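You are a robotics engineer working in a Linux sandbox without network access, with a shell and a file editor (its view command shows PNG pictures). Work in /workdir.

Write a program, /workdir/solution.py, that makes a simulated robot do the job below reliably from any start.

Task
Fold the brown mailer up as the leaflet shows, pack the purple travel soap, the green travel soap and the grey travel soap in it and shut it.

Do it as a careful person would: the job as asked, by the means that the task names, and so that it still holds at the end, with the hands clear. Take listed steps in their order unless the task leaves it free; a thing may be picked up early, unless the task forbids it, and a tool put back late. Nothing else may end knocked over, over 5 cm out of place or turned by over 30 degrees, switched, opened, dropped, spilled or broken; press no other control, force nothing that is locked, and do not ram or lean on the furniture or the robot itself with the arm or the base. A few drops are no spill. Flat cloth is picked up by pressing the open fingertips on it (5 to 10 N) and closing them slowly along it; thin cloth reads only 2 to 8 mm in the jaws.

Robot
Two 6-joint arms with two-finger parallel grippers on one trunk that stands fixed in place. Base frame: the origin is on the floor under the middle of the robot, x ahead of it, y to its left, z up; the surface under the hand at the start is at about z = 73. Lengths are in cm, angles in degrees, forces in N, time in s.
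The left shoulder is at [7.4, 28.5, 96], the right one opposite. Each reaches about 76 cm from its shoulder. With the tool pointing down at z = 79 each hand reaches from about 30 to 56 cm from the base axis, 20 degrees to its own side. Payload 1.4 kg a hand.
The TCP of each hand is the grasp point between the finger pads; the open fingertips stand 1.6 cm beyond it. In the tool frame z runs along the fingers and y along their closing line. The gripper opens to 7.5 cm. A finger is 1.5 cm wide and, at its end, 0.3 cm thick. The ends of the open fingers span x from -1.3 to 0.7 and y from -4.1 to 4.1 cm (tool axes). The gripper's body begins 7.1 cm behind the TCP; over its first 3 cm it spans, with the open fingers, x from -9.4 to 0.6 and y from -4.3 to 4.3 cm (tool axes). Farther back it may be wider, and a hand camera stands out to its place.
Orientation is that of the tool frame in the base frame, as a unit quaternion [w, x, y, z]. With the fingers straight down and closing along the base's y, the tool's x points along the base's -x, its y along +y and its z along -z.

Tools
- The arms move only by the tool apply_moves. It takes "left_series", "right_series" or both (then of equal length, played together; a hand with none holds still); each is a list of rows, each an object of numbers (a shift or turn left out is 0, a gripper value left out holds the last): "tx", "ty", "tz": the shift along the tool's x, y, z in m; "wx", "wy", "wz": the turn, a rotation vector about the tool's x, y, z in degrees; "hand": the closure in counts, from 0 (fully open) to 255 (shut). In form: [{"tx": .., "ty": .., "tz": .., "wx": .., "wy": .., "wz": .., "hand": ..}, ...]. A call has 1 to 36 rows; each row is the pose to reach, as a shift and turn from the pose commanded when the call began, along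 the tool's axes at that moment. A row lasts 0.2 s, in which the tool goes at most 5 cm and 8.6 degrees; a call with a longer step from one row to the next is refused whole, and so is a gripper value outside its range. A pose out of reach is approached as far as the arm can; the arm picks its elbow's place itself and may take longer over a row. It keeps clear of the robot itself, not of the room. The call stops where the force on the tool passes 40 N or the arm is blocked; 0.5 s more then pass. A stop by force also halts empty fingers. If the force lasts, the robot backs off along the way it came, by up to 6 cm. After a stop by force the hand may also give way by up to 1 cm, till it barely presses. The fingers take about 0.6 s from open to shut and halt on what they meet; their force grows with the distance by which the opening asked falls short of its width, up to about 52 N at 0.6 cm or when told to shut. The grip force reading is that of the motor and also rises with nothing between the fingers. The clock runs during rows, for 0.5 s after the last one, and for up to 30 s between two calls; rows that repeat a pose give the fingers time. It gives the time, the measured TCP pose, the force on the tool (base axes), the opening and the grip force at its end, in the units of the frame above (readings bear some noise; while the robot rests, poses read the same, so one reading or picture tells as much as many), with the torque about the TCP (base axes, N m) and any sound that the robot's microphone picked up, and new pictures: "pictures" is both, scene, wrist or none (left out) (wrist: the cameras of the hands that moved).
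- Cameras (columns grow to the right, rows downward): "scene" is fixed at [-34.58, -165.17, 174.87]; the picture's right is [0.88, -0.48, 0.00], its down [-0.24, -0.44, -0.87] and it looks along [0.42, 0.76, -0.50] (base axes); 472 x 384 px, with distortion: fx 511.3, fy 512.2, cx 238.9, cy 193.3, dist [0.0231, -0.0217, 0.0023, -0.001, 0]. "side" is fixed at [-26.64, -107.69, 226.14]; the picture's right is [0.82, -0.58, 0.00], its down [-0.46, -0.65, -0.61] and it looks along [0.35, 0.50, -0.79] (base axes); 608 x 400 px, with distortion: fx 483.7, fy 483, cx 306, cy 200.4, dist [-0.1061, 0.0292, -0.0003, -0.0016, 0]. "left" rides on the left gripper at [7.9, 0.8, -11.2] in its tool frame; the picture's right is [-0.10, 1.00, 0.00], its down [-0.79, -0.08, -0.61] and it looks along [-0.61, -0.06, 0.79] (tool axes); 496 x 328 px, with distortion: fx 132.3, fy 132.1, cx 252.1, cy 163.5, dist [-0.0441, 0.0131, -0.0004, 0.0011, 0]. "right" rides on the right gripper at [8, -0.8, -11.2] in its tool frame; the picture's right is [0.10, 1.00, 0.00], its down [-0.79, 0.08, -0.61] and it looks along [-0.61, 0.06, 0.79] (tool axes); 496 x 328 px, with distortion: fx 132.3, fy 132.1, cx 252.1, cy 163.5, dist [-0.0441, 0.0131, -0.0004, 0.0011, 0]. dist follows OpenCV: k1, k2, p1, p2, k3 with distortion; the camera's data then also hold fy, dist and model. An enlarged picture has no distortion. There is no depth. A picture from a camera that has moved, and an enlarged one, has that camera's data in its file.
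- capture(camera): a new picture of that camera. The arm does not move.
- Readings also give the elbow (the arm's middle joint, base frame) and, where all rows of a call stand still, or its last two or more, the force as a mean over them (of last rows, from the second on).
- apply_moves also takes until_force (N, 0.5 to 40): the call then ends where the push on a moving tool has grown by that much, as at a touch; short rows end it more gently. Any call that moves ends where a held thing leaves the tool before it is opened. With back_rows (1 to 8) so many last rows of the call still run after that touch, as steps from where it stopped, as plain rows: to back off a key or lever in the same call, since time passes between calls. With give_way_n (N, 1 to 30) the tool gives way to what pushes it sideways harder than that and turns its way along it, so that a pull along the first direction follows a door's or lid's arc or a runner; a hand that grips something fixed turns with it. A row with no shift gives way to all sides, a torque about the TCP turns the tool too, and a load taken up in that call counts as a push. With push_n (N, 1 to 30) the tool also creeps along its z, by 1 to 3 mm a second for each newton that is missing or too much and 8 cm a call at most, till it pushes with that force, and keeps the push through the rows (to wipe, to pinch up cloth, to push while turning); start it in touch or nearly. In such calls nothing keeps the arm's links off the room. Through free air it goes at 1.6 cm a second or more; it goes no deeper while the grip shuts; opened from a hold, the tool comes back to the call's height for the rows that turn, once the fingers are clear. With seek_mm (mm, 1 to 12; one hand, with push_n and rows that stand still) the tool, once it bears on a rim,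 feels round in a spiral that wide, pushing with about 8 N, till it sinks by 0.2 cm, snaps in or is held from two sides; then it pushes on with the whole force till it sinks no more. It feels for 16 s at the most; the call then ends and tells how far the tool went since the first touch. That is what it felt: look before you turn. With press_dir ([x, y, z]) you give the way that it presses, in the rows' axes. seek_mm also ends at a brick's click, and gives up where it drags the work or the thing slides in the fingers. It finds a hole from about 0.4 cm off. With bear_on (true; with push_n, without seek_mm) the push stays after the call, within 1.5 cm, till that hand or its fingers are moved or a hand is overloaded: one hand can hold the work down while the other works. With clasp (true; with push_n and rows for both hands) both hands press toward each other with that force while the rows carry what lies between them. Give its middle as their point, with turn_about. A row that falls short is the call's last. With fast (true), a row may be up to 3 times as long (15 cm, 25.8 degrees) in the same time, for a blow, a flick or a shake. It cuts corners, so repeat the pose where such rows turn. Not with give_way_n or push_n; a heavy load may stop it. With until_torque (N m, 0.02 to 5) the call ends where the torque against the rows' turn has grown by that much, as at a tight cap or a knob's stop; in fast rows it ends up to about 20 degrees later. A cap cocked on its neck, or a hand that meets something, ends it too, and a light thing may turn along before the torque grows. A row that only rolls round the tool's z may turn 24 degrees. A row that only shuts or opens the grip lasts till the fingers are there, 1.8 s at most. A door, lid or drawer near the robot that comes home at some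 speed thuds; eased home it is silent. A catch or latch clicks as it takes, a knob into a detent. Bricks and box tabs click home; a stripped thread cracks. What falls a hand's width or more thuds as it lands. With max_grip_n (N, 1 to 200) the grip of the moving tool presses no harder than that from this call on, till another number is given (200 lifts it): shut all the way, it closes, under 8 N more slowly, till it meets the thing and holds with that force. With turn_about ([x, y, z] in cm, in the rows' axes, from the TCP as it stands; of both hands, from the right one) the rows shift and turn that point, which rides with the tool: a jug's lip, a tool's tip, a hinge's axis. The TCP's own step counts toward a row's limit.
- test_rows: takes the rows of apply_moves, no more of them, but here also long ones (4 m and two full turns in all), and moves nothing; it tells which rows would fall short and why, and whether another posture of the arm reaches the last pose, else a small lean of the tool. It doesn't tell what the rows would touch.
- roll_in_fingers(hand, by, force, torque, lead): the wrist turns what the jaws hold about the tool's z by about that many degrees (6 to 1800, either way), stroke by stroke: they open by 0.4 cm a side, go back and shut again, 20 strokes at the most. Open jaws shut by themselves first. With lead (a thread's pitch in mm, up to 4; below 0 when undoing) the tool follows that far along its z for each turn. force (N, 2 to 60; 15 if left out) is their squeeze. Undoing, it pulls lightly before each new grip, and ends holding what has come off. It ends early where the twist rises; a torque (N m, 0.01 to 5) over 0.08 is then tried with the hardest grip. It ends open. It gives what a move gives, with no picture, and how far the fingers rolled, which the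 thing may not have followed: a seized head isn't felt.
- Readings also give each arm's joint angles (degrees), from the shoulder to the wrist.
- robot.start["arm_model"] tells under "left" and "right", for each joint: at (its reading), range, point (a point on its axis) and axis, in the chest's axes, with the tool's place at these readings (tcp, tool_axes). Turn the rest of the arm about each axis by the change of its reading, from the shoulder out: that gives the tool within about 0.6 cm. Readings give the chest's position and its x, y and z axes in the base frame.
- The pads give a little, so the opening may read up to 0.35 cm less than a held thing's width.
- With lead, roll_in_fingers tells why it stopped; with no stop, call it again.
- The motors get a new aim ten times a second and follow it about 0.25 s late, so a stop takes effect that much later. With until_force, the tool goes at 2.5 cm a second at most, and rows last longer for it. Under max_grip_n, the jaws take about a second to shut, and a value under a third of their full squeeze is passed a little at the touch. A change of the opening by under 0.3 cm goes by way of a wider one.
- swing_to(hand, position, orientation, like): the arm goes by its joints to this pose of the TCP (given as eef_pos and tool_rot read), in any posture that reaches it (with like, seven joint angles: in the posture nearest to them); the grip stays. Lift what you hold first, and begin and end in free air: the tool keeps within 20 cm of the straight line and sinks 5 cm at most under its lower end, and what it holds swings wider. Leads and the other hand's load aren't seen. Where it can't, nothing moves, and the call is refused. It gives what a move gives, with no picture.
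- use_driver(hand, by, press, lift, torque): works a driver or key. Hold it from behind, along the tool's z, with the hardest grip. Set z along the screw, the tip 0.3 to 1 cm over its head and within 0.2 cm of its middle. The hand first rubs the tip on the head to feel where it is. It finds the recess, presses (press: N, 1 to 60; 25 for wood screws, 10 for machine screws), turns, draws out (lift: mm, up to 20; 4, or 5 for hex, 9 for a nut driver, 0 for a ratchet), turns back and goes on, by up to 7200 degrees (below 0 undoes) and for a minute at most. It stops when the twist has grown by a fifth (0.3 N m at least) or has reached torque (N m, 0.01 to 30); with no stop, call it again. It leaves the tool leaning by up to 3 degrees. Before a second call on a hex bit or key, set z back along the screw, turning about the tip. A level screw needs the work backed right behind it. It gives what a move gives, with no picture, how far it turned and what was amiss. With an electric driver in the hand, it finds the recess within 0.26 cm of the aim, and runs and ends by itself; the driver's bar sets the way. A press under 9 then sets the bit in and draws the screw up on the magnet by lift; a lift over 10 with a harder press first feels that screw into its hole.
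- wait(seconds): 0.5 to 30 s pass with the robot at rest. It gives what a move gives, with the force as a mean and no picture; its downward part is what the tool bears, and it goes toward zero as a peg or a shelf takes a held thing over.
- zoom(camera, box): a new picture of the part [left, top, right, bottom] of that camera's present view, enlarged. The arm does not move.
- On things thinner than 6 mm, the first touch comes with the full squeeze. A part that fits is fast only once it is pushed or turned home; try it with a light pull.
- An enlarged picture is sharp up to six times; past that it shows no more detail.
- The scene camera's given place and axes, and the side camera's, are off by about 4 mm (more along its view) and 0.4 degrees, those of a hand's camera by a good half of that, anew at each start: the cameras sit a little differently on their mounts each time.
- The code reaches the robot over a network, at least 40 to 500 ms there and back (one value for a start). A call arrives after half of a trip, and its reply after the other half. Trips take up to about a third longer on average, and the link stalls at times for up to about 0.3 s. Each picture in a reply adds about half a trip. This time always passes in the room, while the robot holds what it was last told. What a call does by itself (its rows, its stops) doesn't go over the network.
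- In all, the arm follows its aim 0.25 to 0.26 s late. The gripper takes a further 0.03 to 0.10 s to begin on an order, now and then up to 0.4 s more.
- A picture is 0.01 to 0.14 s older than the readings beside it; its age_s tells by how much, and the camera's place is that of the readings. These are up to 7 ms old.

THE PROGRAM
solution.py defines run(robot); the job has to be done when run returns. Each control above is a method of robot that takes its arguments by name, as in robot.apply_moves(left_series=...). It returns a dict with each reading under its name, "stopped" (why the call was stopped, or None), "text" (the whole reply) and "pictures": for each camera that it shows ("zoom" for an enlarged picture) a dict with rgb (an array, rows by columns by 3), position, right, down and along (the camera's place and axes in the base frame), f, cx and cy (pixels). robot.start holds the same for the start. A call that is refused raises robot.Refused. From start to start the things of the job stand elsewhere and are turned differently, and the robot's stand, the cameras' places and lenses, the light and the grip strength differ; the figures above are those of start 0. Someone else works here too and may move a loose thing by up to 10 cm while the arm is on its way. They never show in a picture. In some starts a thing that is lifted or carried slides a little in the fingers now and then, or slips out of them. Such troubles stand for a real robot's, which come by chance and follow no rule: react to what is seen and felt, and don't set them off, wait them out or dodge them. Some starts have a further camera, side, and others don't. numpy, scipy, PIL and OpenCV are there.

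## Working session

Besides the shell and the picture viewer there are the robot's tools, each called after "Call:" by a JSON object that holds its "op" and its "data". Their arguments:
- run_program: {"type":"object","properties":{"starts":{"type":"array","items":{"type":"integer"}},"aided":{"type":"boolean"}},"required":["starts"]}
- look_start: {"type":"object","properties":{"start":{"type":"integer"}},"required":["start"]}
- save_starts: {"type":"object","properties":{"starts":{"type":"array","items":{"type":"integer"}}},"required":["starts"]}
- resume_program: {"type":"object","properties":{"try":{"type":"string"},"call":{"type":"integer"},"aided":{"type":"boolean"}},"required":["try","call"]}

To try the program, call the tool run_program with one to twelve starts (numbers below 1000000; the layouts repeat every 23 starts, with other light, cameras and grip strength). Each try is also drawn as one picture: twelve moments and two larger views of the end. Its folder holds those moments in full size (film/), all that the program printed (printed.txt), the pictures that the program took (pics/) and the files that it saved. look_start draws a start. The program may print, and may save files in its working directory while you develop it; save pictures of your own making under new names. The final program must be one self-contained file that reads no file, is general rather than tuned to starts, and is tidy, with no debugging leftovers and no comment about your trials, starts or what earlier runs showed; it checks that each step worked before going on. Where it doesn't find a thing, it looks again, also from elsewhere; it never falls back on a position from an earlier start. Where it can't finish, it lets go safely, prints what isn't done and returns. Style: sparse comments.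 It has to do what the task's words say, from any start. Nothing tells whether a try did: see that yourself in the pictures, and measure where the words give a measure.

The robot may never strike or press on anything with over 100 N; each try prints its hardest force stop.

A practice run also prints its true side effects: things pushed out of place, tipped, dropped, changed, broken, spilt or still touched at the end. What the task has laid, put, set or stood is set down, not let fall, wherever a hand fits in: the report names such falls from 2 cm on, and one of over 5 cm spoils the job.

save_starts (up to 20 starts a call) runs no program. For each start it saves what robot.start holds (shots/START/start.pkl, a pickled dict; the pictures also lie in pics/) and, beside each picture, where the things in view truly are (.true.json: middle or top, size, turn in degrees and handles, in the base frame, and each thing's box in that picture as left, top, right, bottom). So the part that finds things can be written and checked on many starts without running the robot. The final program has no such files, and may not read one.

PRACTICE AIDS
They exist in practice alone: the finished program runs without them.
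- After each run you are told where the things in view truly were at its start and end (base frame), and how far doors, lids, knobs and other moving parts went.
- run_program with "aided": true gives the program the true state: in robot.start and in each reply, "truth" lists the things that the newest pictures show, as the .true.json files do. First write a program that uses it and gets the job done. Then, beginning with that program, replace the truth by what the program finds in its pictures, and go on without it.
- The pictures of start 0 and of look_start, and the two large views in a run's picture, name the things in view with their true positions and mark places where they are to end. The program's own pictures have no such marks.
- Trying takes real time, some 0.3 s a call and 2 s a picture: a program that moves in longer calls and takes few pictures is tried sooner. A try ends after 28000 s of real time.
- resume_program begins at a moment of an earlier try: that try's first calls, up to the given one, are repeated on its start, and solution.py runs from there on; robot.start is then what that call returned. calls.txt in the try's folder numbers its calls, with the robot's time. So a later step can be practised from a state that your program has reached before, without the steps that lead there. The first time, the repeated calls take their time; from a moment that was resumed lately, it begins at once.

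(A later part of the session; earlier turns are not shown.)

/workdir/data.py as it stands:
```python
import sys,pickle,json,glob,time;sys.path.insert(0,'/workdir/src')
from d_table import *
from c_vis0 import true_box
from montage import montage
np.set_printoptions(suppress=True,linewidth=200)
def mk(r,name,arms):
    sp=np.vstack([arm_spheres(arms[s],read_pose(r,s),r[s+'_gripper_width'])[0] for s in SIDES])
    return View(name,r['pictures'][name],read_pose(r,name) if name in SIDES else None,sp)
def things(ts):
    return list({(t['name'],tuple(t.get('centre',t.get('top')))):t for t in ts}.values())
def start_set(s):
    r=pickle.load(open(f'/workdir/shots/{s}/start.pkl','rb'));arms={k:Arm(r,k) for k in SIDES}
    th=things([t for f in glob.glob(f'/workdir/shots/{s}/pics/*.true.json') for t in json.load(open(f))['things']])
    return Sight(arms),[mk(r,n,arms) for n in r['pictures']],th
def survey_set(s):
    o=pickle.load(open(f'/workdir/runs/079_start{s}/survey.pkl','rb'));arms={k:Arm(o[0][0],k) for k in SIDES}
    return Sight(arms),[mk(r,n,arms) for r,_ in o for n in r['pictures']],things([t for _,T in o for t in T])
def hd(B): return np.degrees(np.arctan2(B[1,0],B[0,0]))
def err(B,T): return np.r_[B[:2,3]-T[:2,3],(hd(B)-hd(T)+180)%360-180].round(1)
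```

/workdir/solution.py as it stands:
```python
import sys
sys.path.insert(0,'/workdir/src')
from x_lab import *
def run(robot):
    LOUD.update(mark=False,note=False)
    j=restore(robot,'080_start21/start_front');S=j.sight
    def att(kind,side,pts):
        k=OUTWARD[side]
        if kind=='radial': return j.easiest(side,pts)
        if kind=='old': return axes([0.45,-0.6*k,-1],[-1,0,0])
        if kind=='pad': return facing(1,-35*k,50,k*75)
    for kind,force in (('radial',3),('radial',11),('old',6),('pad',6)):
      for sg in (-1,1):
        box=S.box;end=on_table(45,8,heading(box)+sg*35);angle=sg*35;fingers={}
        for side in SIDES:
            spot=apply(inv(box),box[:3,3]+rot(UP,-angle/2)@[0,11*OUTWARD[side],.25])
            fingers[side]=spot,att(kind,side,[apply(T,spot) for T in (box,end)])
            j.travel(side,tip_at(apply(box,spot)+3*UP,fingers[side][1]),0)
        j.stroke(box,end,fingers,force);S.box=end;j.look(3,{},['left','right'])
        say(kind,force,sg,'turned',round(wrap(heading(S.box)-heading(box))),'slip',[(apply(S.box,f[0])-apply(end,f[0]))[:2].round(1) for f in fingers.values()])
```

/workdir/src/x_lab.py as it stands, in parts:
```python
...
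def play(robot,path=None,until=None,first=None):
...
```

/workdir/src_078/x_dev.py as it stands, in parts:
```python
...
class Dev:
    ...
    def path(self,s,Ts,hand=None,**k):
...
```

```bash
cd /workdir/src; cat g_lid.py h_job.py
```

```text
from f_fold import *


class Closer(Folder):
    """Packs the mailer and shuts it."""

    def free_side(self, k):
        side = SIDE_OF[k]
        self.bear_on_side(k, 0, 2.4)
        T = self.where(side)
        self.move(side, [self.aim(side, pose(d * UP - d * T[:3, 2] / 2) @ T) for d in (2, 7)], speed=2)

    def soap_grasp(self, side, soap, flips=(1, -1)):
        """The upright grasp on a soap at that pose that leaves the arm most room, or None."""
        clearances = self.room_check(side, OPEN)
        grasps = [soap @ tip_at([0, 0, -0.25], axes(-UP, [flip, 0, 0]), np.array([-1, 0, 1.5])) for flip in flips]
        rooms = [min(clearances(pose(h * UP) @ T)[[0, 2]].min() for h in (0, 8)) for T in grasps]
        return grasps[np.argmax(rooms)] if max(rooms) > 1.2 else None

    def pick(self, kind):
        """Tells whether the soap is now in the hand."""
        side = self.soap_side(kind)
        self.travel(side, pose(7 * UP) @ self.soap_grasp(side, self.soaps[kind]), OPEN)
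        if self.look_at_soap(side, kind) > 2:
            return False
        grasp = self.soap_grasp(side, self.soaps[kind])
        if grasp is None or gap(grasp, self.where(side))[1] > 25:
            return False
        self.move(side, [self.aim(side, pose(h * UP) @ grasp) for h in (3.5, 0)])
        self.jaws(side, 0, grip=20)
        if abs(self.width(side) - SOAP[1] + 0.15) > 0.5:
            self.jaws(side, OPEN)
            self.move(side, [self.aim(side, pose(7 * UP) @ grasp)])
            return False
        self.carrying = self.soaps.pop(kind)
        return True

    def set_down(self, side, goal):
        self.move(side, [self.aim(side, pose(-0.2 * UP) @ goal)])
        self.mark('placed', side)
        self.carrying = None
        self.jaws(side, 5.8)

    def pack(self, kind, level):
        side = self.soap_side(kind)
        if not self.pick(kind):
            return False
        goal = self.soap_grasp(side, self.sight.box @ pose([0, 0.3, CARD + (level + 0.5) * SOAP[2]]))
        above = pose((9.5 - level * SOAP[2]) * UP) @ goal
        self.move(side, [self.aim(side, pose(4 * UP) @ self.where(side))], speed=2)
        self.travel(side, above)
        self.settle(side, above, 0.25)
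        self.set_down(side, goal)
        self.move(side, [self.aim(side, above)], speed=2.5)
        self.mark('out', side)
        return True

    def panel(self, name, **angles):
        return self.sight.box @ panel_frames({**self.sight.angles, **angles})[name]

    def fold_wing(self, k, peak=162):
        """One finger leads the wing round; the other stays behind the lid, and the jaws press the fold."""
        side, lid, m = SIDE_OF[k], self.panel('lid'), np.array([k, 1, 1])
        z = rot([0, 1, 0], -15) @ [-np.cos(0.35), -np.sin(0.35), 0]
        R = axes(m * z, m * (rot([0, 1, 0], -15) @ [np.sin(0.35), -np.cos(0.35), 0]))
        front = np.sign(R[2, 1])

        def stage(angle, load, d=4.4, off=0.35, room=0.8):
            c, s = np.cos(np.radians(angle)), np.sin(np.radians(angle))
            point = m * [9.22 + d * c + off * s, 18.6, CARD / 2 + d * s - off * c]
            opening = max(0, (point - m * [9.22, 18.6, 0]) @ R[:, 1] * front - 0.15 + room)
            T = lid @ tip_at(point, R, TIP + [0, front * (opening / 2 + 0.15), 0])
            return T, lid[:3, :3] @ (m * [-s, 0, c]) * load, opening

        def run(stages):
            self.press(side, [s[:2] for s in stages], openings=[s[2] for s in stages])

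        self.travel(side, stage(0, 0, 8.5, 2.2)[0], 0)
        run([stage(0, 0, 4.4, 2.2), stage(0, 0)] + [stage(a, 0.6 + a / 60) for a in range(15, 61, 15)])
        self.mark('60', side)
        run([stage(a, 0.6 + a / 60) for a in range(75, 106, 15)] + [stage(120, 2.6, 5), stage(135, 2.6, 5.5)])
        self.mark('135', side)
        run([(T, self.push(k, [-2, 0, 0]), w) for T, _, w in (stage(150, 0, 5.2, 0.15, 0.3), stage(peak, 0, 5, 0.15, 0))])
        self.mark('peak', side)
        run([stage(a, 0, 5) for a in (140, 120, 100, 80)] + [stage(50, 0, 7)])
        self.mark('off', side)
        self.sight.angles['wing' + LETTER[k]] = 90

    def crease_tuck(self, k, peak=100):
        """Pinches the tuck and turns it down."""
        side = SIDE_OF[k]

        def pinch(angle, d=3.5, behind=0):
            F = self.panel('tuck', tuck=angle)
            return F @ tip_at([k * 2, 23.18 + d, CARD / 2 - behind], axes([-0.8 * k, -1, 0], [k, 0, 0]))

        self.travel(side, pinch(30, 8, 2), OPEN)
        self.move(side, [self.aim(side, pinch(30, 3.5, 2))])
        self.mark('around', side)
        self.move(side, [self.aim(side, pinch(30, 3.5, b)) for b in (1, 0)], [3, 0], 0.3, 20)
        self.mark('pinched', side)
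        self.move(side, [self.aim(side, pinch(a)) for a in np.linspace(30, peak, 8)])
        self.mark('peak', side)
        rest = 0.62 * (peak - 14)
        self.move(side, [self.aim(side, pinch(a)) for a in np.linspace(peak, rest, 5)])
        self.jaws(side, 4)
        self.move(side, [self.aim(side, pinch(rest, 10))])
        self.sight.angles['tuck'] = rest
        self.mark('off', side)

    def shut_lid(self, k):
        """Leads lid and tuck down between the open jaws till the tuck is behind the front wall."""
        side, back = SIDE_OF[k], self.sight.angles['back']

        def ridge(rise, tuck, lift=0, free=0, a=2.5, b=4.3):
            angles = {**self.sight.angles, 'lid': 180 - back - rise, 'tuck': tuck}
            F = panel_frames(angles)
            front, rear = apply(F['tuck'], [0, 23.18 + b, -lift]), apply(F['lid'], [0, 23.18 - a, -lift - free])
            line = unit(rear - front)
            dip = min(np.degrees(np.arctan2(line[1], line[2])), np.interp(rise, [55, 108], [78, 52]))
            R = axes(slant(90, dip) - [0.5 * k, 0, 0], [k, 0, 0])
            up = np.sign(R[1, 1])
            opening = min(OPEN, (rear - front) @ R[:, 1] * up)
            return self.sight.box @ tip_at(front, R, TIP - [0, up * opening / 2, 0]), opening

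        def run(stages, force=0):
            self.move(side, [self.aim(side, T, -force * UP) for T, _ in stages], [w for _, w in stages], 1.0, 200)
            self.mark(str(len(stages)), side)

        rise, tuck = 180 - back - self.sight.angles['lid'], self.sight.angles['tuck']
        self.travel(side, ridge(rise, tuck, 2, 9)[0], OPEN)
        run([ridge(r, t, 0, 9) for r, t in zip(np.linspace(rise, 60, 6), np.linspace(tuck, tuck + 12, 6))])
        run([ridge(52, 75, 0, 2), ridge(48, 90, 0, 0.5), ridge(47, 102), ridge(46, 112)])
        run([ridge(r, 112) for r in (40, 35, 30, 26)], 1)
        self.sight.angles['back'] = 91

        def seat(rise, tuck, opening=None):
            F = panel_frames({**self.sight.angles, 'lid': 89 - rise, 'tuck': tuck})
            front, rear = apply(F['tuck'], [0, 26.68, 0]), apply(F['lid'], [0, 20.68, 0])
            R = axes(slant(90, 45) - [0.5 * k, 0, 0], [k, 0, 0])
            up = np.sign(R[1, 1])
            opening = opening or (rear - front) @ R[:, 1] * up
            return self.sight.box @ tip_at(rear, R, TIP + [0, up * opening / 2, 0]), opening

        run([seat(32, 115), seat(26, 112)], 4)
        run([seat(24, 110, 5.5)], 4)
        run([seat(r, 100, OPEN) for r in (24, 18, 12, 6, 0)], 5)
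        run([seat(0, 100, OPEN)], 10)
        self.wait(3)
        run([seat(0, 100, OPEN)])
        self.move(side, [pose(6 * UP) @ self.command[side]])
        self.sight.angles.update(lid=90, tuck=90)
from g_lid import *

WALLS = {'back': 5, 'lid': 5, 'front': 5}


class Job(Closer):
    """The steps of the leaflet, each with its check."""

    def put_aside(self, kind, keep_off):
        """One move of a soap toward a place off these outlines; without any, toward an easy grasp."""
        side = self.soap_side(kind)
        for place, slides in self.soap_places(kind, keep_off):
            if slides:
                self.slide_soap(kind, place)
                return True
            if self.soap_grasp(side, self.soaps[kind]) is not None:
                break
        return False

    def clear_table(self, goal):
        lanes = [hull([[x, y] for x in (31, goal[0, 3] + 9) for y in (-40, 40)]), disc(goal[:3, 3], 27), disc(np.array([41, 0]), 28)]
        for _ in range(12):
            keep_off = self.sweep(goal) + lanes
            in_way = [kind for kind, soap in self.soaps.items()
                      if distance(keep_off, np.vstack([soap_outline(soap), soap[:2, 3]])).min() < 0.8]
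            if not in_way:
                return
            if not any(self.put_aside(kind, keep_off) for kind in sorted(in_way, key=lambda k: -abs(self.soaps[k][1, 3]))):
                break
        raise Trouble('the soaps could not be put out of the way')

    def lay_out(self):
        goal = self.work_place()
        for _ in range(9):
            self.clear_table(goal)
            if max(np.divide(gap(self.sight.box, goal), [2, 5])) < 1 and self.flat_room(self.sight.box) > 1:
                return
            self.drag_blank(self.next_stroke(self.sight.box, goal))
        raise Trouble('the blank could not be laid out')

    def start_front(self):
        self.park('left')
        for attempt in range(6):
            bent = self.sight.angles['front'] > 8
            if self.pry(3.5, 55 if bent else 50, 4 * bent):
                self.sight.angles['front'] = 35 if bent else 20
            self.look(1.0, {'front': 10})
            if self.sight.angles['front'] > 28:
                return
        raise Trouble('the front wall could not be lifted')

    def raise_back(self):
        self.under_lid()
        self.sight.angles['front'] -= 5
        azimuth = 75 - heading(self.sight.box)
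        stage = self.wall_stage(1, 1, 1, {45: (azimuth, 17, 90), 95: (azimuth, 20, 90), 120: (azimuth, 35, 90), 148: (azimuth, 50, 90)})
        self.bend('right', stage, np.linspace(44, 148, 10), 12)
        self.unhold()
        self.lead(1, [[3, 18, 9]], (azimuth, 25, 90))
        self.sight.angles.update(back=79, lid=-12)
        self.park('left')
        self.look(1.0, WALLS)

    def raise_front(self):
        self.finish_front()
        self.sight.angles['front'] = 82
        self.park('left')
        self.look(1.5, WALLS)

    def take(self, k, dip=65, force=6):
        """Grips the front wall and brings the box in front of the robot."""
        self.grip_front(k, dip)
        self.shift_box(on_table(41, -k, -90), force)
        self.look(1.0, WALLS)

    def fold_ears(self, k):
        self.take(-k)
        for wall, name, rest in ((-1, 'ear_f', 85), (1, 'ear_b', 66)):
            self.fold_ear(k, wall)
            self.sight.angles[name + LETTER[k]] = rest

    def ears_left(self):
        self.grip_front(1)
        self.shift_box(on_table(41, -1, -90), 6)
        self.look(1.5, WALLS)
        for wall, name, rest in ((-1, 'ear_f', 85), (1, 'ear_b', 66)):
            self.fold_ear(-1, wall)
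            self.sight.angles[name + 'L'] = rest
        self.let_go()
        self.park('right')
        self.look(1.0, {**WALLS, 'ear_fL': 10, 'ear_bL': 10})

    def ears_right(self):
        self.fold_ears(1)

    def outer_right(self):
        self.under_side(1)
        self.raise_side(1)
        self.leave_side(1)
        self.let_go()
        self.park('left')
        self.look(1.0, {**WALLS, 'outerR': 10})

    def outer_left(self):
        self.take(1, 78)
        self.under_side(-1)
        self.raise_side(-1)
        self.leave_side(-1)
        self.let_go()
        self.look(1.0, {**WALLS, 'outerR': 10, 'outerL': 10})

    def lock_left(self):
        self.right_back_wall(1)
        self.sight.angles['back'] = 87
        self.look(1.0, {**WALLS, 'outerR': 10, 'outerL': 10})
        self.roll_side(-1)
        self.jaws('right', 3)
        self.move('right', [pose(8 * UP) @ self.command['right']])
        self.look(1.0, {**WALLS, 'outerR': 10})
        self.grip_front(1, 72, 6)
        if not self.seat_side(-1):
            raise Trouble('the left wall did not lock')
        self.let_go()
        self.look(1.0, {**WALLS, 'outerR': 10})

    def lock_right(self):
        self.roll_side(1)
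        if not self.seat_side(1):
            raise Trouble('the right wall did not lock')
        self.sight.angles['front'] = 89
        for k in (1, -1):
            self.free_side(k)
        self.park('right')
        self.look(1.0, WALLS)

    def pack_soaps(self):
        level = 0
        for _ in range(14):
            if not self.soaps:
                self.park('left')
                self.park('right')
                self.look(1.0, WALLS)
                return
            kind = min(self.soaps, key=lambda k: (self.soap_side(k), self.soaps[k][0, 3]))
            side = self.soap_side(kind)
            if abs(self.where(other(side))[1, 3]) < 25:
                self.park(other(side))
            if self.soap_grasp(side, self.soaps[kind]) is None:
                self.put_aside(kind, [])
            else:
                level += self.pack(kind, level)
        raise Trouble('the soaps could not be packed')

    def fold_wings(self):
        for k in (1, -1):
            self.take(-k, 65, 5)
            self.fold_wing(k)
            self.park(SIDE_OF[k])
            self.let_go()
            if k > 0:
                self.park('left')
            self.look(1.0, {**WALLS, 'wingR': 10, 'wingL': 10})

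    def fold_tuck(self):
        self.crease_tuck(1)
        self.look(1.5, {**WALLS, 'tuck': 10})

    def shut(self):
        self.shut_lid(1)
        self.park('right')
        self.wait(3)
        self.look(1.5, {'lid': 10})

    STEPS = ['survey', 'lay_out', 'start_front', 'raise_back', 'raise_front', 'ears_left', 'ears_right', 'outer_right', 'outer_left',
             'lock_left', 'lock_right', 'pack_soaps', 'fold_wings', 'fold_tuck', 'shut']
```

```bash
cd /workdir/src; cat x_lab.py x_dev.py; cat ../logs.sh ../show.sh ../dry2.py; ls ../runs | tail -8
```

```text
import pickle,json,os,traceback
from h_job import *
from x_dev import say,true_angles,true_base,SHORT
from c_vis0 import true_box
DRY=os.environ.get('DRY')
class Counted:
    def __init__(s,robot,n=0): s.r=robot;s.n=n;s.start=robot.start;s.Refused=robot.Refused;s.truth={};s.base=None;s.soaps=[];s.last=robot.start
    def __getattr__(s,k):
        f=getattr(s.r,k)
        def g(**kw):
            s.n+=1;r=f(**kw)
            extra=[l for l in r['text'].split('\n') if l and not l.startswith(('t:','stops so far','left_','right_','chest','left joints allow','right joints allow'))]
            if k!='zoom' and k!='capture' and (extra or r['stopped']): say('   !',s.n,k,' | '.join(extra) or r['stopped'])
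            s.last=r
            if r.get('truth'):
                s.truth.update(true_angles(r));s.base=true_base(r) or s.base
                s.soaps=[t for t in r['truth'] if t['name']=='travel soap'] or s.soaps
            return r
        return g
def save(job,name):
    r=job.robot;job.robot=None
    pickle.dump((r.n,job),open(name+'.pkl','wb'));job.robot=r
    say('== next',name,r.n,'t',job.reply['t'])
def restore(robot,path):
    n,job=pickle.load(open('/workdir/runs/'+path+'.pkl','rb'));job.robot=Counted(robot,n);job.__class__=Job
    if DRY: robot.T=dict(job.command);robot.w=dict(job.opening);job.reply=robot.reply()
    return job
def write(job,v,tag):
    os.makedirs('snaps',exist_ok=True)
    im=v.picture['rgb'].copy();cv2.putText(im,'%d %s'%(job.robot.n,tag),(4,18),0,0.6,(255,255,0),1,cv2.LINE_AA)
    cv2.imwrite('snaps/%04d.png'%job.robot.n,im[...,::-1])
def snap(job,tag,cam=None,at=(0,3,4),size=50,keys=None):
    r=job.robot;r.truth={};r.base=None
    P=apply(job.sight.box,np.array(at)+np.array([[1,0,0],[-1,0,0],[0,1,0],[0,-1,0],[0,0,.6],[0,0,-.3]])*size*0.4)
    if cam is None:
        def seen(n):
            L=copy(job.lenses[n]);L.spheres=np.vstack([job.spheres(s) for s in SIDES]);return L.clear(spread(job.sight.frames(),*PATCHES)).mean()
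        cam=max(job.fixed,key=seen)
    v=job.picture(cam,P)
    if v is not None: write(job,v,tag)
    b=r.base
    say('#',r.n,tag,b and (b[0][:2],b[1],b[2]),{k:round(v) for k,v in r.truth.items() if abs(v)>1.5 and (not keys or k in keys)})
def tipinfo(job,side,tip=TIP):
    B=job.sight.box
    return 'tip',apply(inv(B)@job.where(side),tip).round(2),'F',(B[:3,:3].T@job.arms[side].exerted(job.command[side],job.reading(side),tip)).round(1),'w',job.width(side)
CAM=dict(at=(0,3,4),size=46);LOUD=dict(mark=True,note=True)
def _mark(job,tag,side=None,tip=TIP):
    if LOUD['mark']:
        snap(job,tag,**CAM)
        if side: say('     ',*tipinfo(job,side,tip))
Rig.mark=Folder.mark=_mark
Rig.note=Folder.note=lambda j,*a: LOUD['note'] and say('     ',*a)
def closeup(job,side,tag,tip,size=9,keys=None):
    r=job.robot;r.truth={}
    v=job.picture(side,apply(job.where(side),np.array(tip)+np.array([[1,0,0],[-1,0,0],[0,1,0],[0,-1,0]])*size*0.2));write(job,v,tag)
    say('#',r.n,tag,{k:round(v) for k,v in r.truth.items() if abs(v)>0.6 and (not keys or k in keys)},*tipinfo(job,side,tip),job.reply[side+'_grip_force'])
_look=Rig.look
def look(job,slide=1.0,doubts={},*a,**k):
    if DRY: return None
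    r=job.robot;r.truth={};r.base=None;n=r.n
    f=_look(job,slide,doubts,*a,**k);S=job.sight;b=r.base
    say('  look',n,S.box[:2,3].round(1),round(heading(S.box)),'true',b and (b[0][:2],b[1]),'%.2f'%f.share,{k:(round(S.angles[k]),r.truth.get(k) and round(r.truth[k])) for k in doubts})
    if os.environ.get('KEEP') or LOUD.get('keep'):
        os.makedirs('looks',exist_ok=True);pickle.dump(([(v.name,v.picture,v.reading,v.spheres,v.tint) for v,_ in f.jitters],job.before,slide,doubts,dict(r.truth),b),open('looks/%04d.pkl'%n,'wb'))
    return f
def look2(job,*a,**k):
    import copy as C;job.before=C.deepcopy(job.sight)
    try: return look(job,*a,**k)
    finally: job.before=None
Rig.look=look2
_las=Mover.look_at_soap
def las(job,side,kind):
    if DRY: return 0
    d=_las(job,side,kind);F=job.soaps[kind];t=min(job.robot.soaps,key=lambda t:np.linalg.norm(F[:3,3]-t['centre']),default=None)
    say('  soap',job.robot.n,kind,'off %.1f'%d,F[:2,3].round(1),round(heading(F)),'true',t and (t['centre'],t['yaw']));return d
Mover.look_at_soap=las
def play(robot,path=None,until=None,first=None):
    j=restore(robot,path) if path else Job(Counted(robot))
    first=first or (path.split('/')[1] if path else Job.STEPS[0])
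    for name in Job.STEPS[Job.STEPS.index(first):]:
        save(j,name)
        if name==until: break
        try: getattr(j,name)()
        except Trouble as e:
            say('TROUBLE',name,j.robot.n,e,[f.name for f in traceback.extract_tb(e.__traceback__)][1:]);snap(j,'trouble',**CAM);break
        if not LOUD['mark']: snap(j,name,**CAM)
    return j
from a_core import *
def rows(C,Ts,hand=None):
    out=[]
    for T in Ts:
        D=inv(C)@T; w=rotvec(D[:3,:3]); t=D[:3,3]/100
        r=dict(tx=t[0],ty=t[1],tz=t[2],wx=w[0],wy=w[1],wz=w[2])
        if hand is not None: r['hand']=hand
        out.append({k:float(v) for k,v in r.items()})
    return out
def project(cam,P):
    d=np.asarray(P,float)-cam['position']
    x=d@cam['right']/(d@cam['along']);y=d@cam['down']/(d@cam['along'])
    k1,k2,p1,p2,k3=cam.get('dist',np.zeros(5));r2=x*x+y*y;g=1+k1*r2+k2*r2*r2+k3*r2**3
    return np.stack([cam['cx']+cam['f']*(x*g+2*p1*x*y+p2*(r2+2*x*x)),cam['cy']+cam.get('fy',cam['f'])*(y*g+p1*(r2+2*y*y)+2*p2*x*y)],-1)
class Dev:
    def __init__(s,robot,cams=None):
        s.robot=robot; s.C={k:read_pose(robot.start,k) for k in SIDES}; s.last=robot.start
        s.cams=cams or robot.start['pictures']
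    def go(self,s,T,hand=None,v=3,w=7,**k):
        C=self.C
        d,a=gap(C[s],T); n=int(max(d/v,a/w))+1
        return self.path(s,[blend(C[s],T,(i+1)/n) for i in range(n)],hand,**k)
    def path(self,s,Ts,hand=None,**k):
        C=self.C;T=Ts[-1]
        r=self.robot.apply_moves(**{s+'_series':rows(C[s],Ts,hand)},**k)
        C[s]=T;self.last=r
        import pickle
        with open('moves.pkl','ab') as f: pickle.dump((s,T,{k:v for k,v in r.items() if k!='pictures'}),f)
        M=read_pose(r,s)
        if 'now the measured' in r['text'] or 'out of reach' in r['text']: C[s]=M
        extra=[l for l in r['text'].split('\n') if not l.startswith(('t:','left_','right_','chest','left joints allow','right joints allow'))]
        say(s,T[:3,3].round(2),'err',(M[:3,3]-T[:3,3]).round(2),rotvec(M[:3,:3]@T[:3,:3].T).round(1),r[s+'_ft_force'],r[s+'_gripper_width'],r['stopped'],r['t'],extra)
        return r
    def look(s,cam,P,size):
        c=s.cams[cam];uv=project(c,P);h,w=c['rgb'].shape[:2] if 'rgb' in c else c['shape']
        a=size*c['f']/np.linalg.norm(P-c['position'])/2;b=a*h/w
        u=np.clip(uv[0],a,w-a);v=np.clip(uv[1],b,h-b)
        return s.robot.zoom(camera=cam,box=[int(round(x)) for x in (u-a,v-b,u+a,v+b)])
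np.set_printoptions(suppress=True,linewidth=200)
def say(*a):
    with open('log.txt','a') as f: print(*a,file=f)
SHORT={'front wall':'front','back wall':'back','lid':'lid','tuck flap':'tuck'}
for _s,_k in (('left','L'),('right','R')):
    SHORT.update({_s+' outer wall':'outer'+_k,_s+' wall top':'top'+_k,_s+' inner wall':'inner'+_k,_s+' front ear':'ear_f'+_k,_s+' back ear':'ear_b'+_k,_s+' lid wing':'wing'+_k})
def true_angles(r):
    return {SHORT[t['name'][13:]]:t['now'] for t in r.get('truth',[]) if 'now' in t}
def true_base(r):
    m=[t for t in r.get('truth',[]) if t['name']=='brown mailer']
    return m and (m[0]['centre'],m[0]['yaw'],m[0]['tilt'])
#!/bin/bash
n=${R:-$(ls /workdir/runs | sort | tail -1 | cut -c1-3)}
for d in /workdir/runs/${n}_start${S:-*}; do echo "=== $d"; sed -e ':a;N;$!ba;s/\n      tip/ tip/g' $d/log.txt | sed -E "s/'//g; s/  +/ /g; s/: / /g; s/np.float64//g; s/\[ /[/g;s/ \]/]/g;s/apply_moves //" | grep -E "${G:-.}" | cut -c1-${C:-200} | tail -${N:-40}; tail -${P:-8} $d/printed.txt; done
#!/bin/bash
d=$(ls -d /workdir/runs/*/ | sort | tail -1); echo $d; sed -e ':a;N;$!ba;s/\n      tip/ tip/g' $d/log.txt | sed -E "s/'//g; s/  +/ /g; s/: / /g" | cut -c1-${C:-220} | tail -${N:-40}; tail -${P:-12} $d/printed.txt
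rm -f /workdir/v.png; python3 /workdir/montage.py ${1:-4} ${2:-0.8} $(ls $d/snaps/*.png | tail -${M:-12} | head -${H:-99})
"""Kinematic dry run of the whole job on all layouts, from the start pictures."""
import sys,os,pickle,time
os.environ['DRY']='1'
from dry import *
import x_lab
from x_lab import *
from data import *
os.system('rm -rf /tmp/dry;mkdir -p /tmp/dry');os.chdir('/tmp/dry')
Arm.pressing=lambda s,T,p,f,m=0:T
LOUD.update(mark=False,note=False);x_lab.snap=lambda *a,**k:None
D=pickle.load(open('/tmp/sets.pkl','rb'))
def survey(j):
    S,V,th=D.get(('v',N),D['s',N]);j.sight.box=S.box
    for side in SIDES: pass
    for st in SURVEY[:2]:
        for side in sorted(SIDES,key=lambda s:-OUTWARD[s]*j.where(s)[1,3]): j.raise_hand(side,*st)
    j.table,j.stands=chart_table(V,footprints(S.frames()))
    j.soaps={k:find_soap(V,k,j.table)[0] for k in SOAPS}
Job.survey=survey
def wrapm(name,f):
    g=getattr(Job,name)
    def h(j,*a): say('   *',name,f(j,*a));return g(j,*a)
    setattr(Job,name,h)
wrapm('slide_soap',lambda j,k,p:(k,j.soaps[k][:2,3].round().tolist(),p[:2].round().tolist()))
wrapm('drag_blank',lambda j,e:(e[:2,3].round().tolist(),round(heading(e)),round(j.flat_room(e),1)))
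def pry(j,*a): Folder.pry(j,*a);return True
def seat(j,k): Folder.seat_side(j,k);return True
Job.pry=pry;Job.seat_side=seat
_w=Job.width;Job.width=lambda j,s:4.85 if j.grip_limit[s]==20 and j.opening[s]==0 and j.sight.angles['outerR']>80 and j.soaps else _w(j,s)
for N in map(int,sys.argv[2:]):
    open('log.txt','w');t=time.time();m=Mock(N)
    try: play(m,until=sys.argv[1])
    finally:
        L=[l.strip().replace('apply_moves ','').replace("'",'') for l in open('log.txt') if 'next' not in l];print(N,'t',round(m.t),'cpu',round(time.time()-t),' ; '.join(L)[:1500])
079_start25
079_start44
079_start8
079_start9
080_start0
080_start21
080_start9
081_start21
```

```bash
cd /workdir/src; cat d_sight.py d_table.py
```

```text
from c_shape import *

# Ranges of log(red / green), log(blue / green) and log(green), each less that of the table.
COLOURS = {
    'table': [(-0.1, 0.08), (-0.12, 0.09), (-0.9, 0.4)],
    'card': [(0.17, 0.6), (-0.4, 0.03), (-1.5, 0.6)],
    'purple': [(0.17, 0.9), (0.22, 0.9), (-1.2, 0.7)],
    'green': [(-0.12, 0.1), (-0.03, 0.2), (0.14, 1)],
    'grey': [(-0.03, 0.18), (0.12, 0.35), (-0.6, 0.9)],
}


def build_edges(step=0.6):
    points, outward, owner = [], [], []
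    for i, (_, _, _, outline) in enumerate(PANELS.values()):
        for a, b in zip(outline, np.roll(outline, -1, 0)):
            count = max(1, int(np.linalg.norm(b - a) / step))
            for s in (np.arange(count) + 0.5) / count:
                points.append([*(a + s * (b - a)), CARD / 2])
                outward.append(unit([(b - a)[1], (a - b)[0], 0]))
                owner.append(i)
    return np.array(points), np.array(outward), np.array(owner)


def build_lineage():
    carried = np.zeros((len(PANELS), len(HINGES)))
    for i, name in enumerate(PANELS):
        while name != 'base':
            carried[i, HINGES.index(name)] = 1
            name = PANELS[name][0]
    return carried


def build_patches(step=2.4):
    xy = np.mgrid[-24:24.1:step, -11.4:30:step].reshape(2, -1).T
    owner, which = np.nonzero([inside(p[3], xy, -0.2) for p in PANELS.values()])
    return np.pad(xy[which], ((0, 0), (0, 1))), owner


def spread(frames, points, owner):
    """Where points of the flat blank lie, with its panels at these frames."""
    return np.einsum('nij,nj->ni', frames[owner, :3, :3], points) + frames[owner, :3, 3]


EDGE_POINTS, EDGE_OUTWARD, EDGE_OWNER = build_edges()
PATCHES = build_patches()
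LINEAGE = build_lineage()


def likeness(kind, colours):
    """From 0 to 1: how like that kind of thing the colours are."""
    low, high = np.array(COLOURS[kind], float).T[..., None]
    return np.clip(0.5 + np.min(np.minimum(colours - low, high - colours) / [[0.05], [0.05], [0.12]], 0), 0, 1)


def small_pose(x):
    return pose(x[3:6], cv2.Rodrigues(np.radians(x[:3]))[0])


def twist(point, axis):
    return np.radians(np.r_[axis, cross(point, axis)])


def frame_twists(T):
    """The twists of a degree about, and a centimetre along, each axis of the frame."""
    return np.column_stack([twist(T[:3, 3], a) for a in T[:3, :3].T] + [np.r_[0, 0, 0, a] for a in T[:3, :3].T])


def first_hit(eye, points, frames):
    """For the ray through each point: how far on it meets card (1 = at the point), and on which panel."""
    depth, which = np.full(len(points), np.inf), np.full(len(points), -1)
    for i, (frame, (_, _, _, outline)) in enumerate(zip(frames, PANELS.values())):
        back = inv(frame)
        o = apply(back, eye)
        d = apply(back, points) - o
        t = (CARD / 2 - o[2]) / np.where(abs(d[:, 2]) < 1e-9, 1e-9, d[:, 2])
        hit = (t > 0) & (t < depth) & inside(outline, o[:2] + t[:, None] * d[:, :2], 0.12)
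        depth[hit], which[hit] = t[hit], i
    return depth, which


class View:
    """One picture, with the camera's pose as far as it is known."""

    def __init__(self, name, picture, reading, spheres, tint=None):
        self.name, self.picture, self.reading, self.spheres = name, picture, reading, spheres
        self.jitter = np.zeros(6)
        u, _, v = np.linalg.svd(np.column_stack([picture[k] for k in ('right', 'down', 'along')]))
        self.pose = self.given = pose(picture['position'], u @ v)
        r, g, b = np.log(gaussian_filter(picture['rgb'].astype(np.float32), (0.7, 0.7, 0)) + 3).transpose(2, 0, 1)
        self.size = np.array(g.shape[::-1])
        self.colours = np.array([r - g, b - g, g])
        self.tint = self.table_tint() if tint is None else tint
        self.colours -= self.tint[:, None, None]
        self.brown = (self.colours[0] - 0.5 * self.colours[1]) / 0.38

    def table_tint(self):
        """The table's colour in this camera. All colours are then reckoned from it."""
        points = np.mgrid[20:80, -60:60, TABLE:TABLE + 1].reshape(3, -1).T
        colours = self.colours_at(points[self.clear(points)])
        green = (colours[0] < 0.08) & (colours[1] < -0.09)
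        return np.median(colours[:, green], axis=1) if green.sum() > 50 else np.array([-0.09, -0.22, 4.85])

    def colours_at(self, points):
        uv = self.project(points)
        return np.array([self.sample(c, uv) for c in self.colours])

    def project(self, points):
        c = self.picture
        d = apply(inv(self.pose), points)
        z = np.maximum(d[..., 2], 0.3 * np.linalg.norm(d, axis=-1))
        x, y = d[..., 0] / z, d[..., 1] / z
        k1, k2, p1, p2, k3 = c.get('dist', np.zeros(5))
        r = x * x + y * y
        g = 1 + k1 * r + k2 * r * r + k3 * r ** 3
        return np.stack([c['cx'] + c['f'] * (x * g + 2 * p1 * x * y + p2 * (r + 2 * x * x)),
                         c['cy'] + c.get('fy', c['f']) * (y * g + p1 * (r + 2 * y * y) + 2 * p2 * x * y)], -1)

    def shows(self, points, border=3):
        uv = self.project(points)
        d = apply(inv(self.pose), points)
        return np.all((uv > border) & (uv < self.size - 1 - border), -1) & (d[..., 2] > 0.3 * np.linalg.norm(d, axis=-1))

    def sample(self, image, uv):
        return map_coordinates(image, [uv[..., 1], uv[..., 0]], order=1, mode='nearest')

    def clear(self, points):
        """Which of the points are in the picture and not behind the robot."""
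        eye = self.pose[:3, 3]
        c = self.spheres[:, :3] - eye
        keep = np.linalg.norm(c, axis=1) > self.spheres[:, 3] + 3.5
        c, r = c[keep].astype(np.float32), self.spheres[keep, 3] + 0.25
        shown = self.shows(points)
        ray = points[shown] - eye
        span = np.linalg.norm(ray, axis=1)[:, None]
        along = (ray / span).astype(np.float32) @ c.T
        behind = np.any((along > np.sqrt(np.sum(c * c, 1) - r * r).astype(np.float32)) & (along < span), 1)
        t = (np.array(SHELF)[:, None] - eye) / np.where(ray == 0, 1e-9, ray)
        shown[shown] = ~behind & (t.min(0).max(1).clip(0) > t.max(0).min(1).clip(None, 1))
        return shown

    def edges(self, frames):
        """The mailer's edges that this view should show."""
        eye = self.pose[:3, 3]
        F = frames[EDGE_OWNER]
        X = spread(frames, EDGE_POINTS, EDGE_OWNER)
        out = np.einsum('nij,nj->ni', F[:, :3, :3], EDGE_OUTWARD)
        face = F[:, :3, 2]
        span = np.linalg.norm(X - eye, axis=1)
        across = np.cross(np.cross(face, out), X - eye)
        across /= np.linalg.norm(across, axis=1)[:, None]
        across *= np.where(np.sum(across * out, 1) < 0, -1, 1)[:, None]
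        depth, _ = first_hit(eye, X - 0.05 * out, frames)
        keep = self.clear(X) & ((1 - depth) * span < 0.45)
        X, face, across, owner, out = X[keep], face[keep], across[keep], EDGE_OWNER[keep], out[keep]
        X = X + face * (CARD / 2 * np.clip(np.sum(face * across, 1) * 4, -1, 1))[:, None]
        free = np.all([first_hit(eye, X + d * across, frames)[1] < 0 for d in (0.3, 0.7)], 0)
        uv = self.project(X)
        tangent = self.project(X + 0.05 * np.cross(face, out)) - uv
        normal = tangent[:, ::-1] * [1, -1] / np.linalg.norm(tangent, axis=1)[:, None].clip(1e-9)
        scale = np.sum((self.project(X + 0.05 * across) - uv) * normal, 1) / 0.05
        return dict(X=X, across=across, owner=owner, free=free, uv=uv, step=normal * scale[:, None], pixel=1 / abs(scale))

    def match(self, e, reach):
        """How far across each edge the picture shows it (cm), and how clearly."""
        reach = np.maximum(reach, 2.5 * e['pixel'])
        pitch = np.maximum(reach / 24, 0.6 * e['pixel'])
        s = np.arange(-30, 31) * pitch[:, None]
        uv = e['uv'][:, None] + s[..., None] * e['step'][:, None]
        brown, lit = self.sample(self.brown, uv), self.sample(self.colours[2], uv[:, 12:]) > -0.75
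        score = (brown[:, 4:-8] - brown[:, 8:-4]) * (brown[:, :-12] > 0.65) * (brown[:, 12:] < brown[:, :-12] - 0.5)
        score *= e['free'][:, None] * lit
        s = s[:, 6:-6]
        best = np.argmax(np.minimum(score, 0.6) * (1.2 - (s / reach[:, None]) ** 2).clip(0), 1)[:, None]
        near = score * (abs(np.arange(s.shape[1]) - best) <= 4)
        peak = near.max(1)
        weight = (near - 0.5 * peak[:, None]).clip(0) + 1e-12
        return np.sum(weight * s, 1) / weight.sum(1), (peak > 0.16) * 1.0


class Sight:
    """Keeps the mailer's pose, its fold angles and the errors of arms and cameras, and fits them to pictures."""

    def __init__(self, arms):
        self.arms = arms
        arm = [2.5, 2.5, 2, 2.5, 2.5, 3] + [0.6] * 6 + [0.5] * 6 + [0.25] * 6
        self.slots = {'left': slice(0, 24), 'right': slice(24, 48), 'scene': slice(48, 54), 'side': slice(54, 60)}
        self.errors = np.zeros(60)
        self.cover = np.diag(np.square(arm * 2 + [0.4, 0.4, 0.4, 0.4, 0.4, 0.8] * 2))
        self.local = {side: np.zeros(6) for side in SIDES}
        self.box = np.eye(4)
        self.angles = dict(FLAT)

    def true(self, side, reading):
        arm = self.arms[side]
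        return arm.bent(reading, arm.error_terms(reading) @ self.errors[self.slots[side]][:18] + self.local[side])

    def aim(self, side, T):
        reading = T
        for _ in range(3):
            reading = reading @ inv(self.true(side, reading)) @ T
        return reading

    def frames(self, box=None, angles=None):
        return (self.box if box is None else box) @ np.array(list(panel_frames(angles or self.angles).values()))

    def place(self, view, errors=None, jitter=None):
        """Sets the view's pose; gives its twists for the lasting errors and for the passing ones."""
        x = (self.errors if errors is None else errors)[self.slots[view.name]]
        jitter = view.jitter if jitter is None else jitter
        if view.reading is None:
            view.pose = view.given @ small_pose(x + 0.1 * jitter)
            return frame_twists(view.pose), 0.1 * frame_twists(view.pose)
        arm = self.arms[view.name]
        terms = arm.error_terms(view.reading)
        view.pose = arm.bent(view.reading, terms @ x[:18] + jitter) @ inv(view.reading) @ view.given @ small_pose(x[18:])
        joints = np.column_stack([twist(*s) for s in arm.screws(view.reading)])
        return np.hstack([joints @ terms, frame_twists(view.pose)]), joints

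    def fit(self, views, slide, doubts, box=None, angles=None):
        """Fits the edges in the views. slide: doubt of the box's place (cm); doubts: of the folds (degrees)."""
        box0, angles0 = (self.box if box is None else box), (angles or self.angles)
        size = 79 + 6 * len(views)
        prior = np.diag(1 / np.r_[np.ones(60), slide * 4, slide, slide, [doubts.get(h, 1.0) for h in HINGES],
                                  [0.3] * 6 * len(views)] ** 2)
        prior[:60, :60] = np.linalg.inv(self.cover)
        u, cover, doubt = np.zeros(size), np.linalg.inv(prior), np.linalg.inv(prior)
        for shrink in (1, 0.7, 0.5, 0.3, 0.2, 0.1, 0.05, 0, 0):
            box = box0 @ small_pose(np.r_[0, 0, u[60:63], 0])
            angles = {h: angles0[h] + d for h, d in zip(HINGES, u[63:79])}
            frames = self.frames(box, angles)
            hinges = np.column_stack([twist(apply(F, p), F[:3, :3] @ cross(o, UP))
                                      for F, (_, p, o, _) in zip(frames[1:], list(PANELS.values())[1:])])
            parts = []
            for i, view in enumerate(views):
                lasting, passing = self.place(view, self.errors + u[:60], u[79 + 6 * i:85 + 6 * i])
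                e = view.edges(frames)
                w = np.hstack([np.cross(e['X'], e['across']), e['across']])
                J = np.zeros((len(w), size))
                J[:, self.slots[view.name]] = -w @ lasting
                J[:, 79 + 6 * i:85 + 6 * i] = -w @ passing
                J[:, 60:63] = w @ frame_twists(box)[:, 2:5]
                J[:, 63:79] = w @ hinges * LINEAGE[e['owner']]
                reach = 0.3 + 2.2 * np.sqrt(np.sum(J @ (shrink ** 2 * doubt + cover * (shrink < 1)) * J, 1)).clip(0, 2)
                offset, clear = view.match(e, reach)
                parts.append((J, offset, clear, reach, 0.1 + e['pixel'], e['owner'], e['free']))
                view.found = e, offset, clear
            J, offset, clear, reach, noise, owner, free = map(np.concatenate, zip(*parts))
            step = np.zeros(size)
            for soft in (0.6, 0.35, 0.25):
                weight = clear / noise ** 2 / (1 + ((offset - J @ step) / (soft * reach)) ** 2) ** 2
                cover = np.linalg.inv(prior + J.T * weight @ J)
                step = cover @ (J.T @ (weight * offset) - prior @ u)
            u += step
        good = (clear > 0) & (abs(offset - J @ step) < 0.06 + noise * 0.6)
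        return SimpleNamespace(
            box=box0 @ small_pose(np.r_[0, 0, u[60:63], 0]), angles={h: angles0[h] + d for h, d in zip(HINGES, u[63:79])},
            doubts=dict(zip(HINGES, np.sqrt(np.diag(cover))[63:79])), errors=self.errors + u[:60], cover=cover[:60, :60],
            jitters=list(zip(views, u[79:].reshape(-1, 6))),
            good=int(good.sum()), share=good[free].mean() if free.any() else 0.0, strain=float(u @ prior @ u),
            support={n: (int(good[owner == i].sum()), int(np.sum(free & (owner == i)))) for i, n in enumerate(PANELS)})

    def search(self, views):
        """The mailer's rough pose anywhere on the table, from where the views show card."""
        shape = spread(self.frames(np.eye(4)), *PATCHES)
        low, step = np.array([-15, -70, TABLE]), np.array([1.25, 1.25, 3])
        cells = np.array([90, 113, round(shape[:, 2].max() / 3) + 1])
        points = low + step * np.indices(cells).reshape(3, -1).T
        votes = np.zeros(len(points))
        for view in views:
            self.place(view)
            seen = view.clear(points)
            votes[seen] += 2 * likeness('card', view.colours_at(points[seen])) - 1
        votes = gaussian_filter(votes.reshape(cells), (1, 1, 0))
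        places = np.mgrid[20:62:1.25, -36:36:1.25, TABLE:TABLE + 1].reshape(3, -1).T
        found = []
        for yaw in range(0, 360, 6):
            index = np.round((places[:, None] + shape @ rot(UP, yaw).T - low) / step).astype(int).clip(0, cells - 1)
            score = votes[tuple(index.T)].mean(0)
            found.append((score.max(), yaw, *places[score.argmax()]))
        _, yaw, *place = max(found)
        return pose(place, rot(UP, yaw))

    def accept(self, fit):
        self.box, self.angles, self.errors = fit.box, fit.angles, fit.errors
        self.cover = fit.cover + 1e-4 * np.eye(60)
        for view, jitter in fit.jitters:
            view.jitter = self.local[view.name] = jitter
            self.place(view)
from d_sight import *

SOAP = np.array([9.1, 5.0, 1.8])
SOAPS = ('purple', 'green', 'grey')


def from_above(views, points, kinds):
    """For each kind, how much the points look like it (-1 to 1; 0 if unseen). Sharper views count more."""
    flat = points.reshape(-1, 3)
    total, weights = np.zeros((len(kinds), len(flat))), np.full(len(flat), 1e-9)
    for view in views:
        seen = view.clear(flat)
        ray = view.pose[:3, 3] - flat[seen]
        span = np.linalg.norm(ray, axis=1)
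        weight = (ray[:, 2] / span) ** 2 * np.minimum(view.picture['f'] / span, 8) ** 2
        colours = view.colours_at(flat[seen])
        if 'green' in kinds and seen.any():
            light = np.full(len(flat), np.median(colours[2]))
            light[seen] = colours[2]
            light = np.clip(128 + 80 * light, 0, 255).astype(np.uint8).reshape(points.shape[:2])
            colours[2] -= np.clip((cv2.medianBlur(light, 41).ravel()[seen] - 128.0) / 80, -0.25, 0.25)
        total[:, seen] += weight * (2 * np.array([likeness(kind, colours) for kind in kinds]) - 1)
        weights[seen] += weight
    return (total / weights).reshape(-1, *points.shape[:2]).astype(np.float32)


def grid(low, high, z, cell=0.5):
    return np.mgrid[low[0]:high[0]:cell, low[1]:high[1]:cell, z:z + 0.5][..., 0].transpose(1, 2, 0)


def find_soap(views, kind, region, level=TABLE):
    """The pose of the soap's middle within the region, and how well it shows (up to 1)."""
    points = grid(region.min(0) - 7, region.max(0) + 7, level + 0.65 * SOAP[2])
    middles = points[14:-14, 14:-14, :2]
    soap, table, card = from_above(views, points, [kind, 'table', 'card'])
    ground = np.minimum(np.maximum(table, card), -soap)
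    patch = grid((-7, -7), (7.1, 7.1), 0)

    def scores(yaw):
        out = np.max(abs(patch @ rot(UP, yaw))[..., :2] - SOAP[:2] / 2, -1)
        body, ring = np.clip(0.5 - out / 0.6, 0, 1), np.clip(0.5 + out / 0.6, 0, 1) * np.clip((2 - out) / 0.5, 0, 1)
        a, b = (cv2.matchTemplate(image, (mask / mask.sum()).astype(np.float32), cv2.TM_CCORR)
                for image, mask in ((soap, body), (ground, ring)))
        return (a + b) / 2 - (abs(a - b) - 0.35).clip(0) / 2

    yaws = np.arange(0, 180, 7.5)
    score = np.array([scores(yaw) for yaw in yaws]) - ~inside(region, middles)
    best = np.unravel_index(score.argmax(), score.shape)
    weight = (score - score.max() + 0.06).clip(0) * (np.linalg.norm(middles - middles[best[1:]], axis=-1) < 2)
    middle = np.tensordot(weight.sum(0), middles) / weight.sum()
    yaw = np.angle(weight.sum((1, 2)) @ np.exp(2j * np.radians(yaws)), deg=True) / 2
    return pose([*middle, level + SOAP[2] / 2], rot(UP, yaw)), score.max()


def soap_outline(soap):
    return hull(apply(soap, np.array([[1, 1, 0], [1, -1, 0], [-1, 1, 0], [-1, -1, 0]]) * SOAP / 2))


def chart_table(views, covered):
    """The table's outline, and those of the large things that stand on it."""
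    points = grid((5, -90), (112, 90), TABLE, 1.0)
    bare = cv2.morphologyEx((from_above(views, points, ['table'])[0] > 0).astype(np.uint8), cv2.MORPH_OPEN, np.ones((3, 3)))
    taken = distance(covered, points) < 1.5
    _, labels, stats, _ = cv2.connectedComponentsWithStats(bare | taken)
    outline = hull(points[(labels == 1 + stats[1:, 4].argmax()) & (bare > 0)])
    rest = (inside(outline, points, -2) & (bare == 0) & ~taken).astype(np.uint8)
    count, labels, stats, _ = cv2.connectedComponentsWithStats(cv2.morphologyEx(rest, cv2.MORPH_OPEN, cv2.getStructuringElement(cv2.MORPH_ELLIPSE, (7, 7))))
    return outline, [hull(points[labels == i]) for i in range(1, count) if stats[i, 4] > 200]
```

```bash
cd /workdir; ls /tmp/sets.pkl; cat dry.py; timeout 500 python3 dry2.py end 9 2>&1 | tail -20
```

```text
/tmp/sets.pkl
"""Dry run of solution.py on an ideal kinematic robot without pictures."""
import sys,os,pickle,json,runpy,time
sys.path.insert(0,'/workdir/src')
from c_shape import *
class Mock:
    class Refused(Exception): pass
    def __init__(s,n):
        s.start=pickle.load(open(f'/workdir/shots/{n}/start.pkl','rb'))
        s.start['truth']=json.load(open(f'/workdir/shots/{n}/pics/000_scene.true.json'))['things']
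        s.T={k:read_pose(s.start,k) for k in SIDES};s.w={k:7.5 for k in SIDES};s.t=0;s.A={k:Arm(s.start,k) for k in SIDES}
    def reply(s):
        r=dict(stopped=None,text='',t=round(s.t,1),pictures={})
        for k in SIDES:
            x,y,z,w=Rot.from_matrix(s.T[k][:3,:3]).as_quat()
            r.update({k+'_eef_pos':s.T[k][:3,3].copy(),k+'_tool_rot':[w,x,y,z],k+'_gripper_width':s.w[k],k+'_ft_force':[0,0,0],k+'_grip_force':0,k+'_joint angles':[0]*7})
        return r
    def apply_moves(s,**kw):
        txt='';n=max(len(kw.get(k+'_series') or []) for k in SIDES);near=99
        for i in range(n-1,-1,-2):
            S=[]
            for k in SIDES:
                r=(kw.get(k+'_series') or [None]*n)[i]
                T=s.T[k] if r is None else s.T[k]@pose(100*np.array([r['tx'],r['ty'],r['tz']]),Rot.from_rotvec([r['wx'],r['wy'],r['wz']],degrees=True).as_matrix())
                S.append(arm_spheres(s.A[k],T,s.w[k])[0])
            near=min(near,mutual_distance(*S))
        if near<2.5: txt+='NEAR %.1f '%near
        for k in SIDES:
            rows=kw.get(k+'_series')
            if not rows: continue
            assert len(rows)<=36;T0=last=s.T[k];low=99
            for r in rows:
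                T=T0@pose(100*np.array([r['tx'],r['ty'],r['tz']]),Rot.from_rotvec([r['wx'],r['wy'],r['wz']],degrees=True).as_matrix())
                d,a=gap(last,T);assert d<=5 and a<=8.6,(d,a);last=T
                q,m,_=s.A[k].solve(T)
                if m<low: low,ql=m,q
            if low<3: txt+='MARGIN %s %.1f %s'%(k,low,ql.round())
            s.T[k]=T;s.w[k]=round(7.5*(1-r['hand']/255),2);n=len(rows)
        s.t+=.5+.2*n;r=s.reply();r['text']=txt;return r
    def swing_to(s,**k): return s.reply()
    def wait(s,seconds): s.t+=seconds;return s.reply()
    def capture(s,camera): return dict(stopped=None,text='',pictures={camera:s.start['pictures'][camera]})
    def zoom(s,camera,box):
        p=dict(s.start['pictures'][camera]);p['rgb']=p['rgb']*0
        if camera in SIDES:
            D=s.T[camera]@inv(read_pose(s.start,camera));p['position']=apply(D,p['position'])
            for k in ('right','down','along'): p[k]=D[:3,:3]@p[k]
        return dict(stopped=None,text='',pictures={'zoom':p})
if __name__=='__main__':
    os.system('rm -rf /tmp/dry;mkdir -p /tmp/dry');os.chdir('/tmp/dry');os.environ['DRY']='1'
    Arm.pressing=lambda s,T,p,f,m=0:T
    m=Mock(int(sys.argv[1]));import x_lab;x_lab.MOCK=m;t=time.time()
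    try: runpy.run_path('/workdir/solution.py')['run'](m)
    finally: os.system("grep -v '^#' log.txt | grep -E '!|==' | cut -c1-200 | tail -30");print('robot time',round(m.t),'cpu',round(time.time()-t))
9 t 615 cpu 13 * slide_soap (grey, [38.0, -40.0], [38.0, -48.0]) ; * slide_soap (purple, [39.0, 35.0], [40.0, 47.0]) ; * slide_soap (green, [70.0, 24.0], [65.0, 34.0]) ; * drag_blank ([43.0, 8.0], -137, np.float64(8.3)) ; * drag_blank ([43.0, 8.0], -168, np.float64(10.9)) ; ! 84 NEAR 2.2 ; ! 85 NEAR 1.8 ; ! 86 NEAR 1.8 ; ! 88 NEAR 1.8 ; ! 104 MARGIN left 2.0 [  2.  87.  36.  75. 151.  20.] ; ! 126 MARGIN right 1.9 [ -2.  87.  36.  75.  29. -20.] ; * slide_soap (green, [65.0, 34.0], [47.0, 34.0]) ; ! 302 MARGIN right 1.0 [ 40.  35. 146. -87.  91. -87.] ; ! 303 MARGIN right 1.0 [ 40.  35. 146. -87.  91. -87.]
```

```bash
cd /workdir; cat > solution.py <<'E'
import sys
sys.path.insert(0,'/workdir/src')
from x_lab import *
def run(robot):
    LOUD.update(mark=False,note=False,keep=True)
    play(robot,'080_start9/start_front')
E
```

```text
(no output)
```

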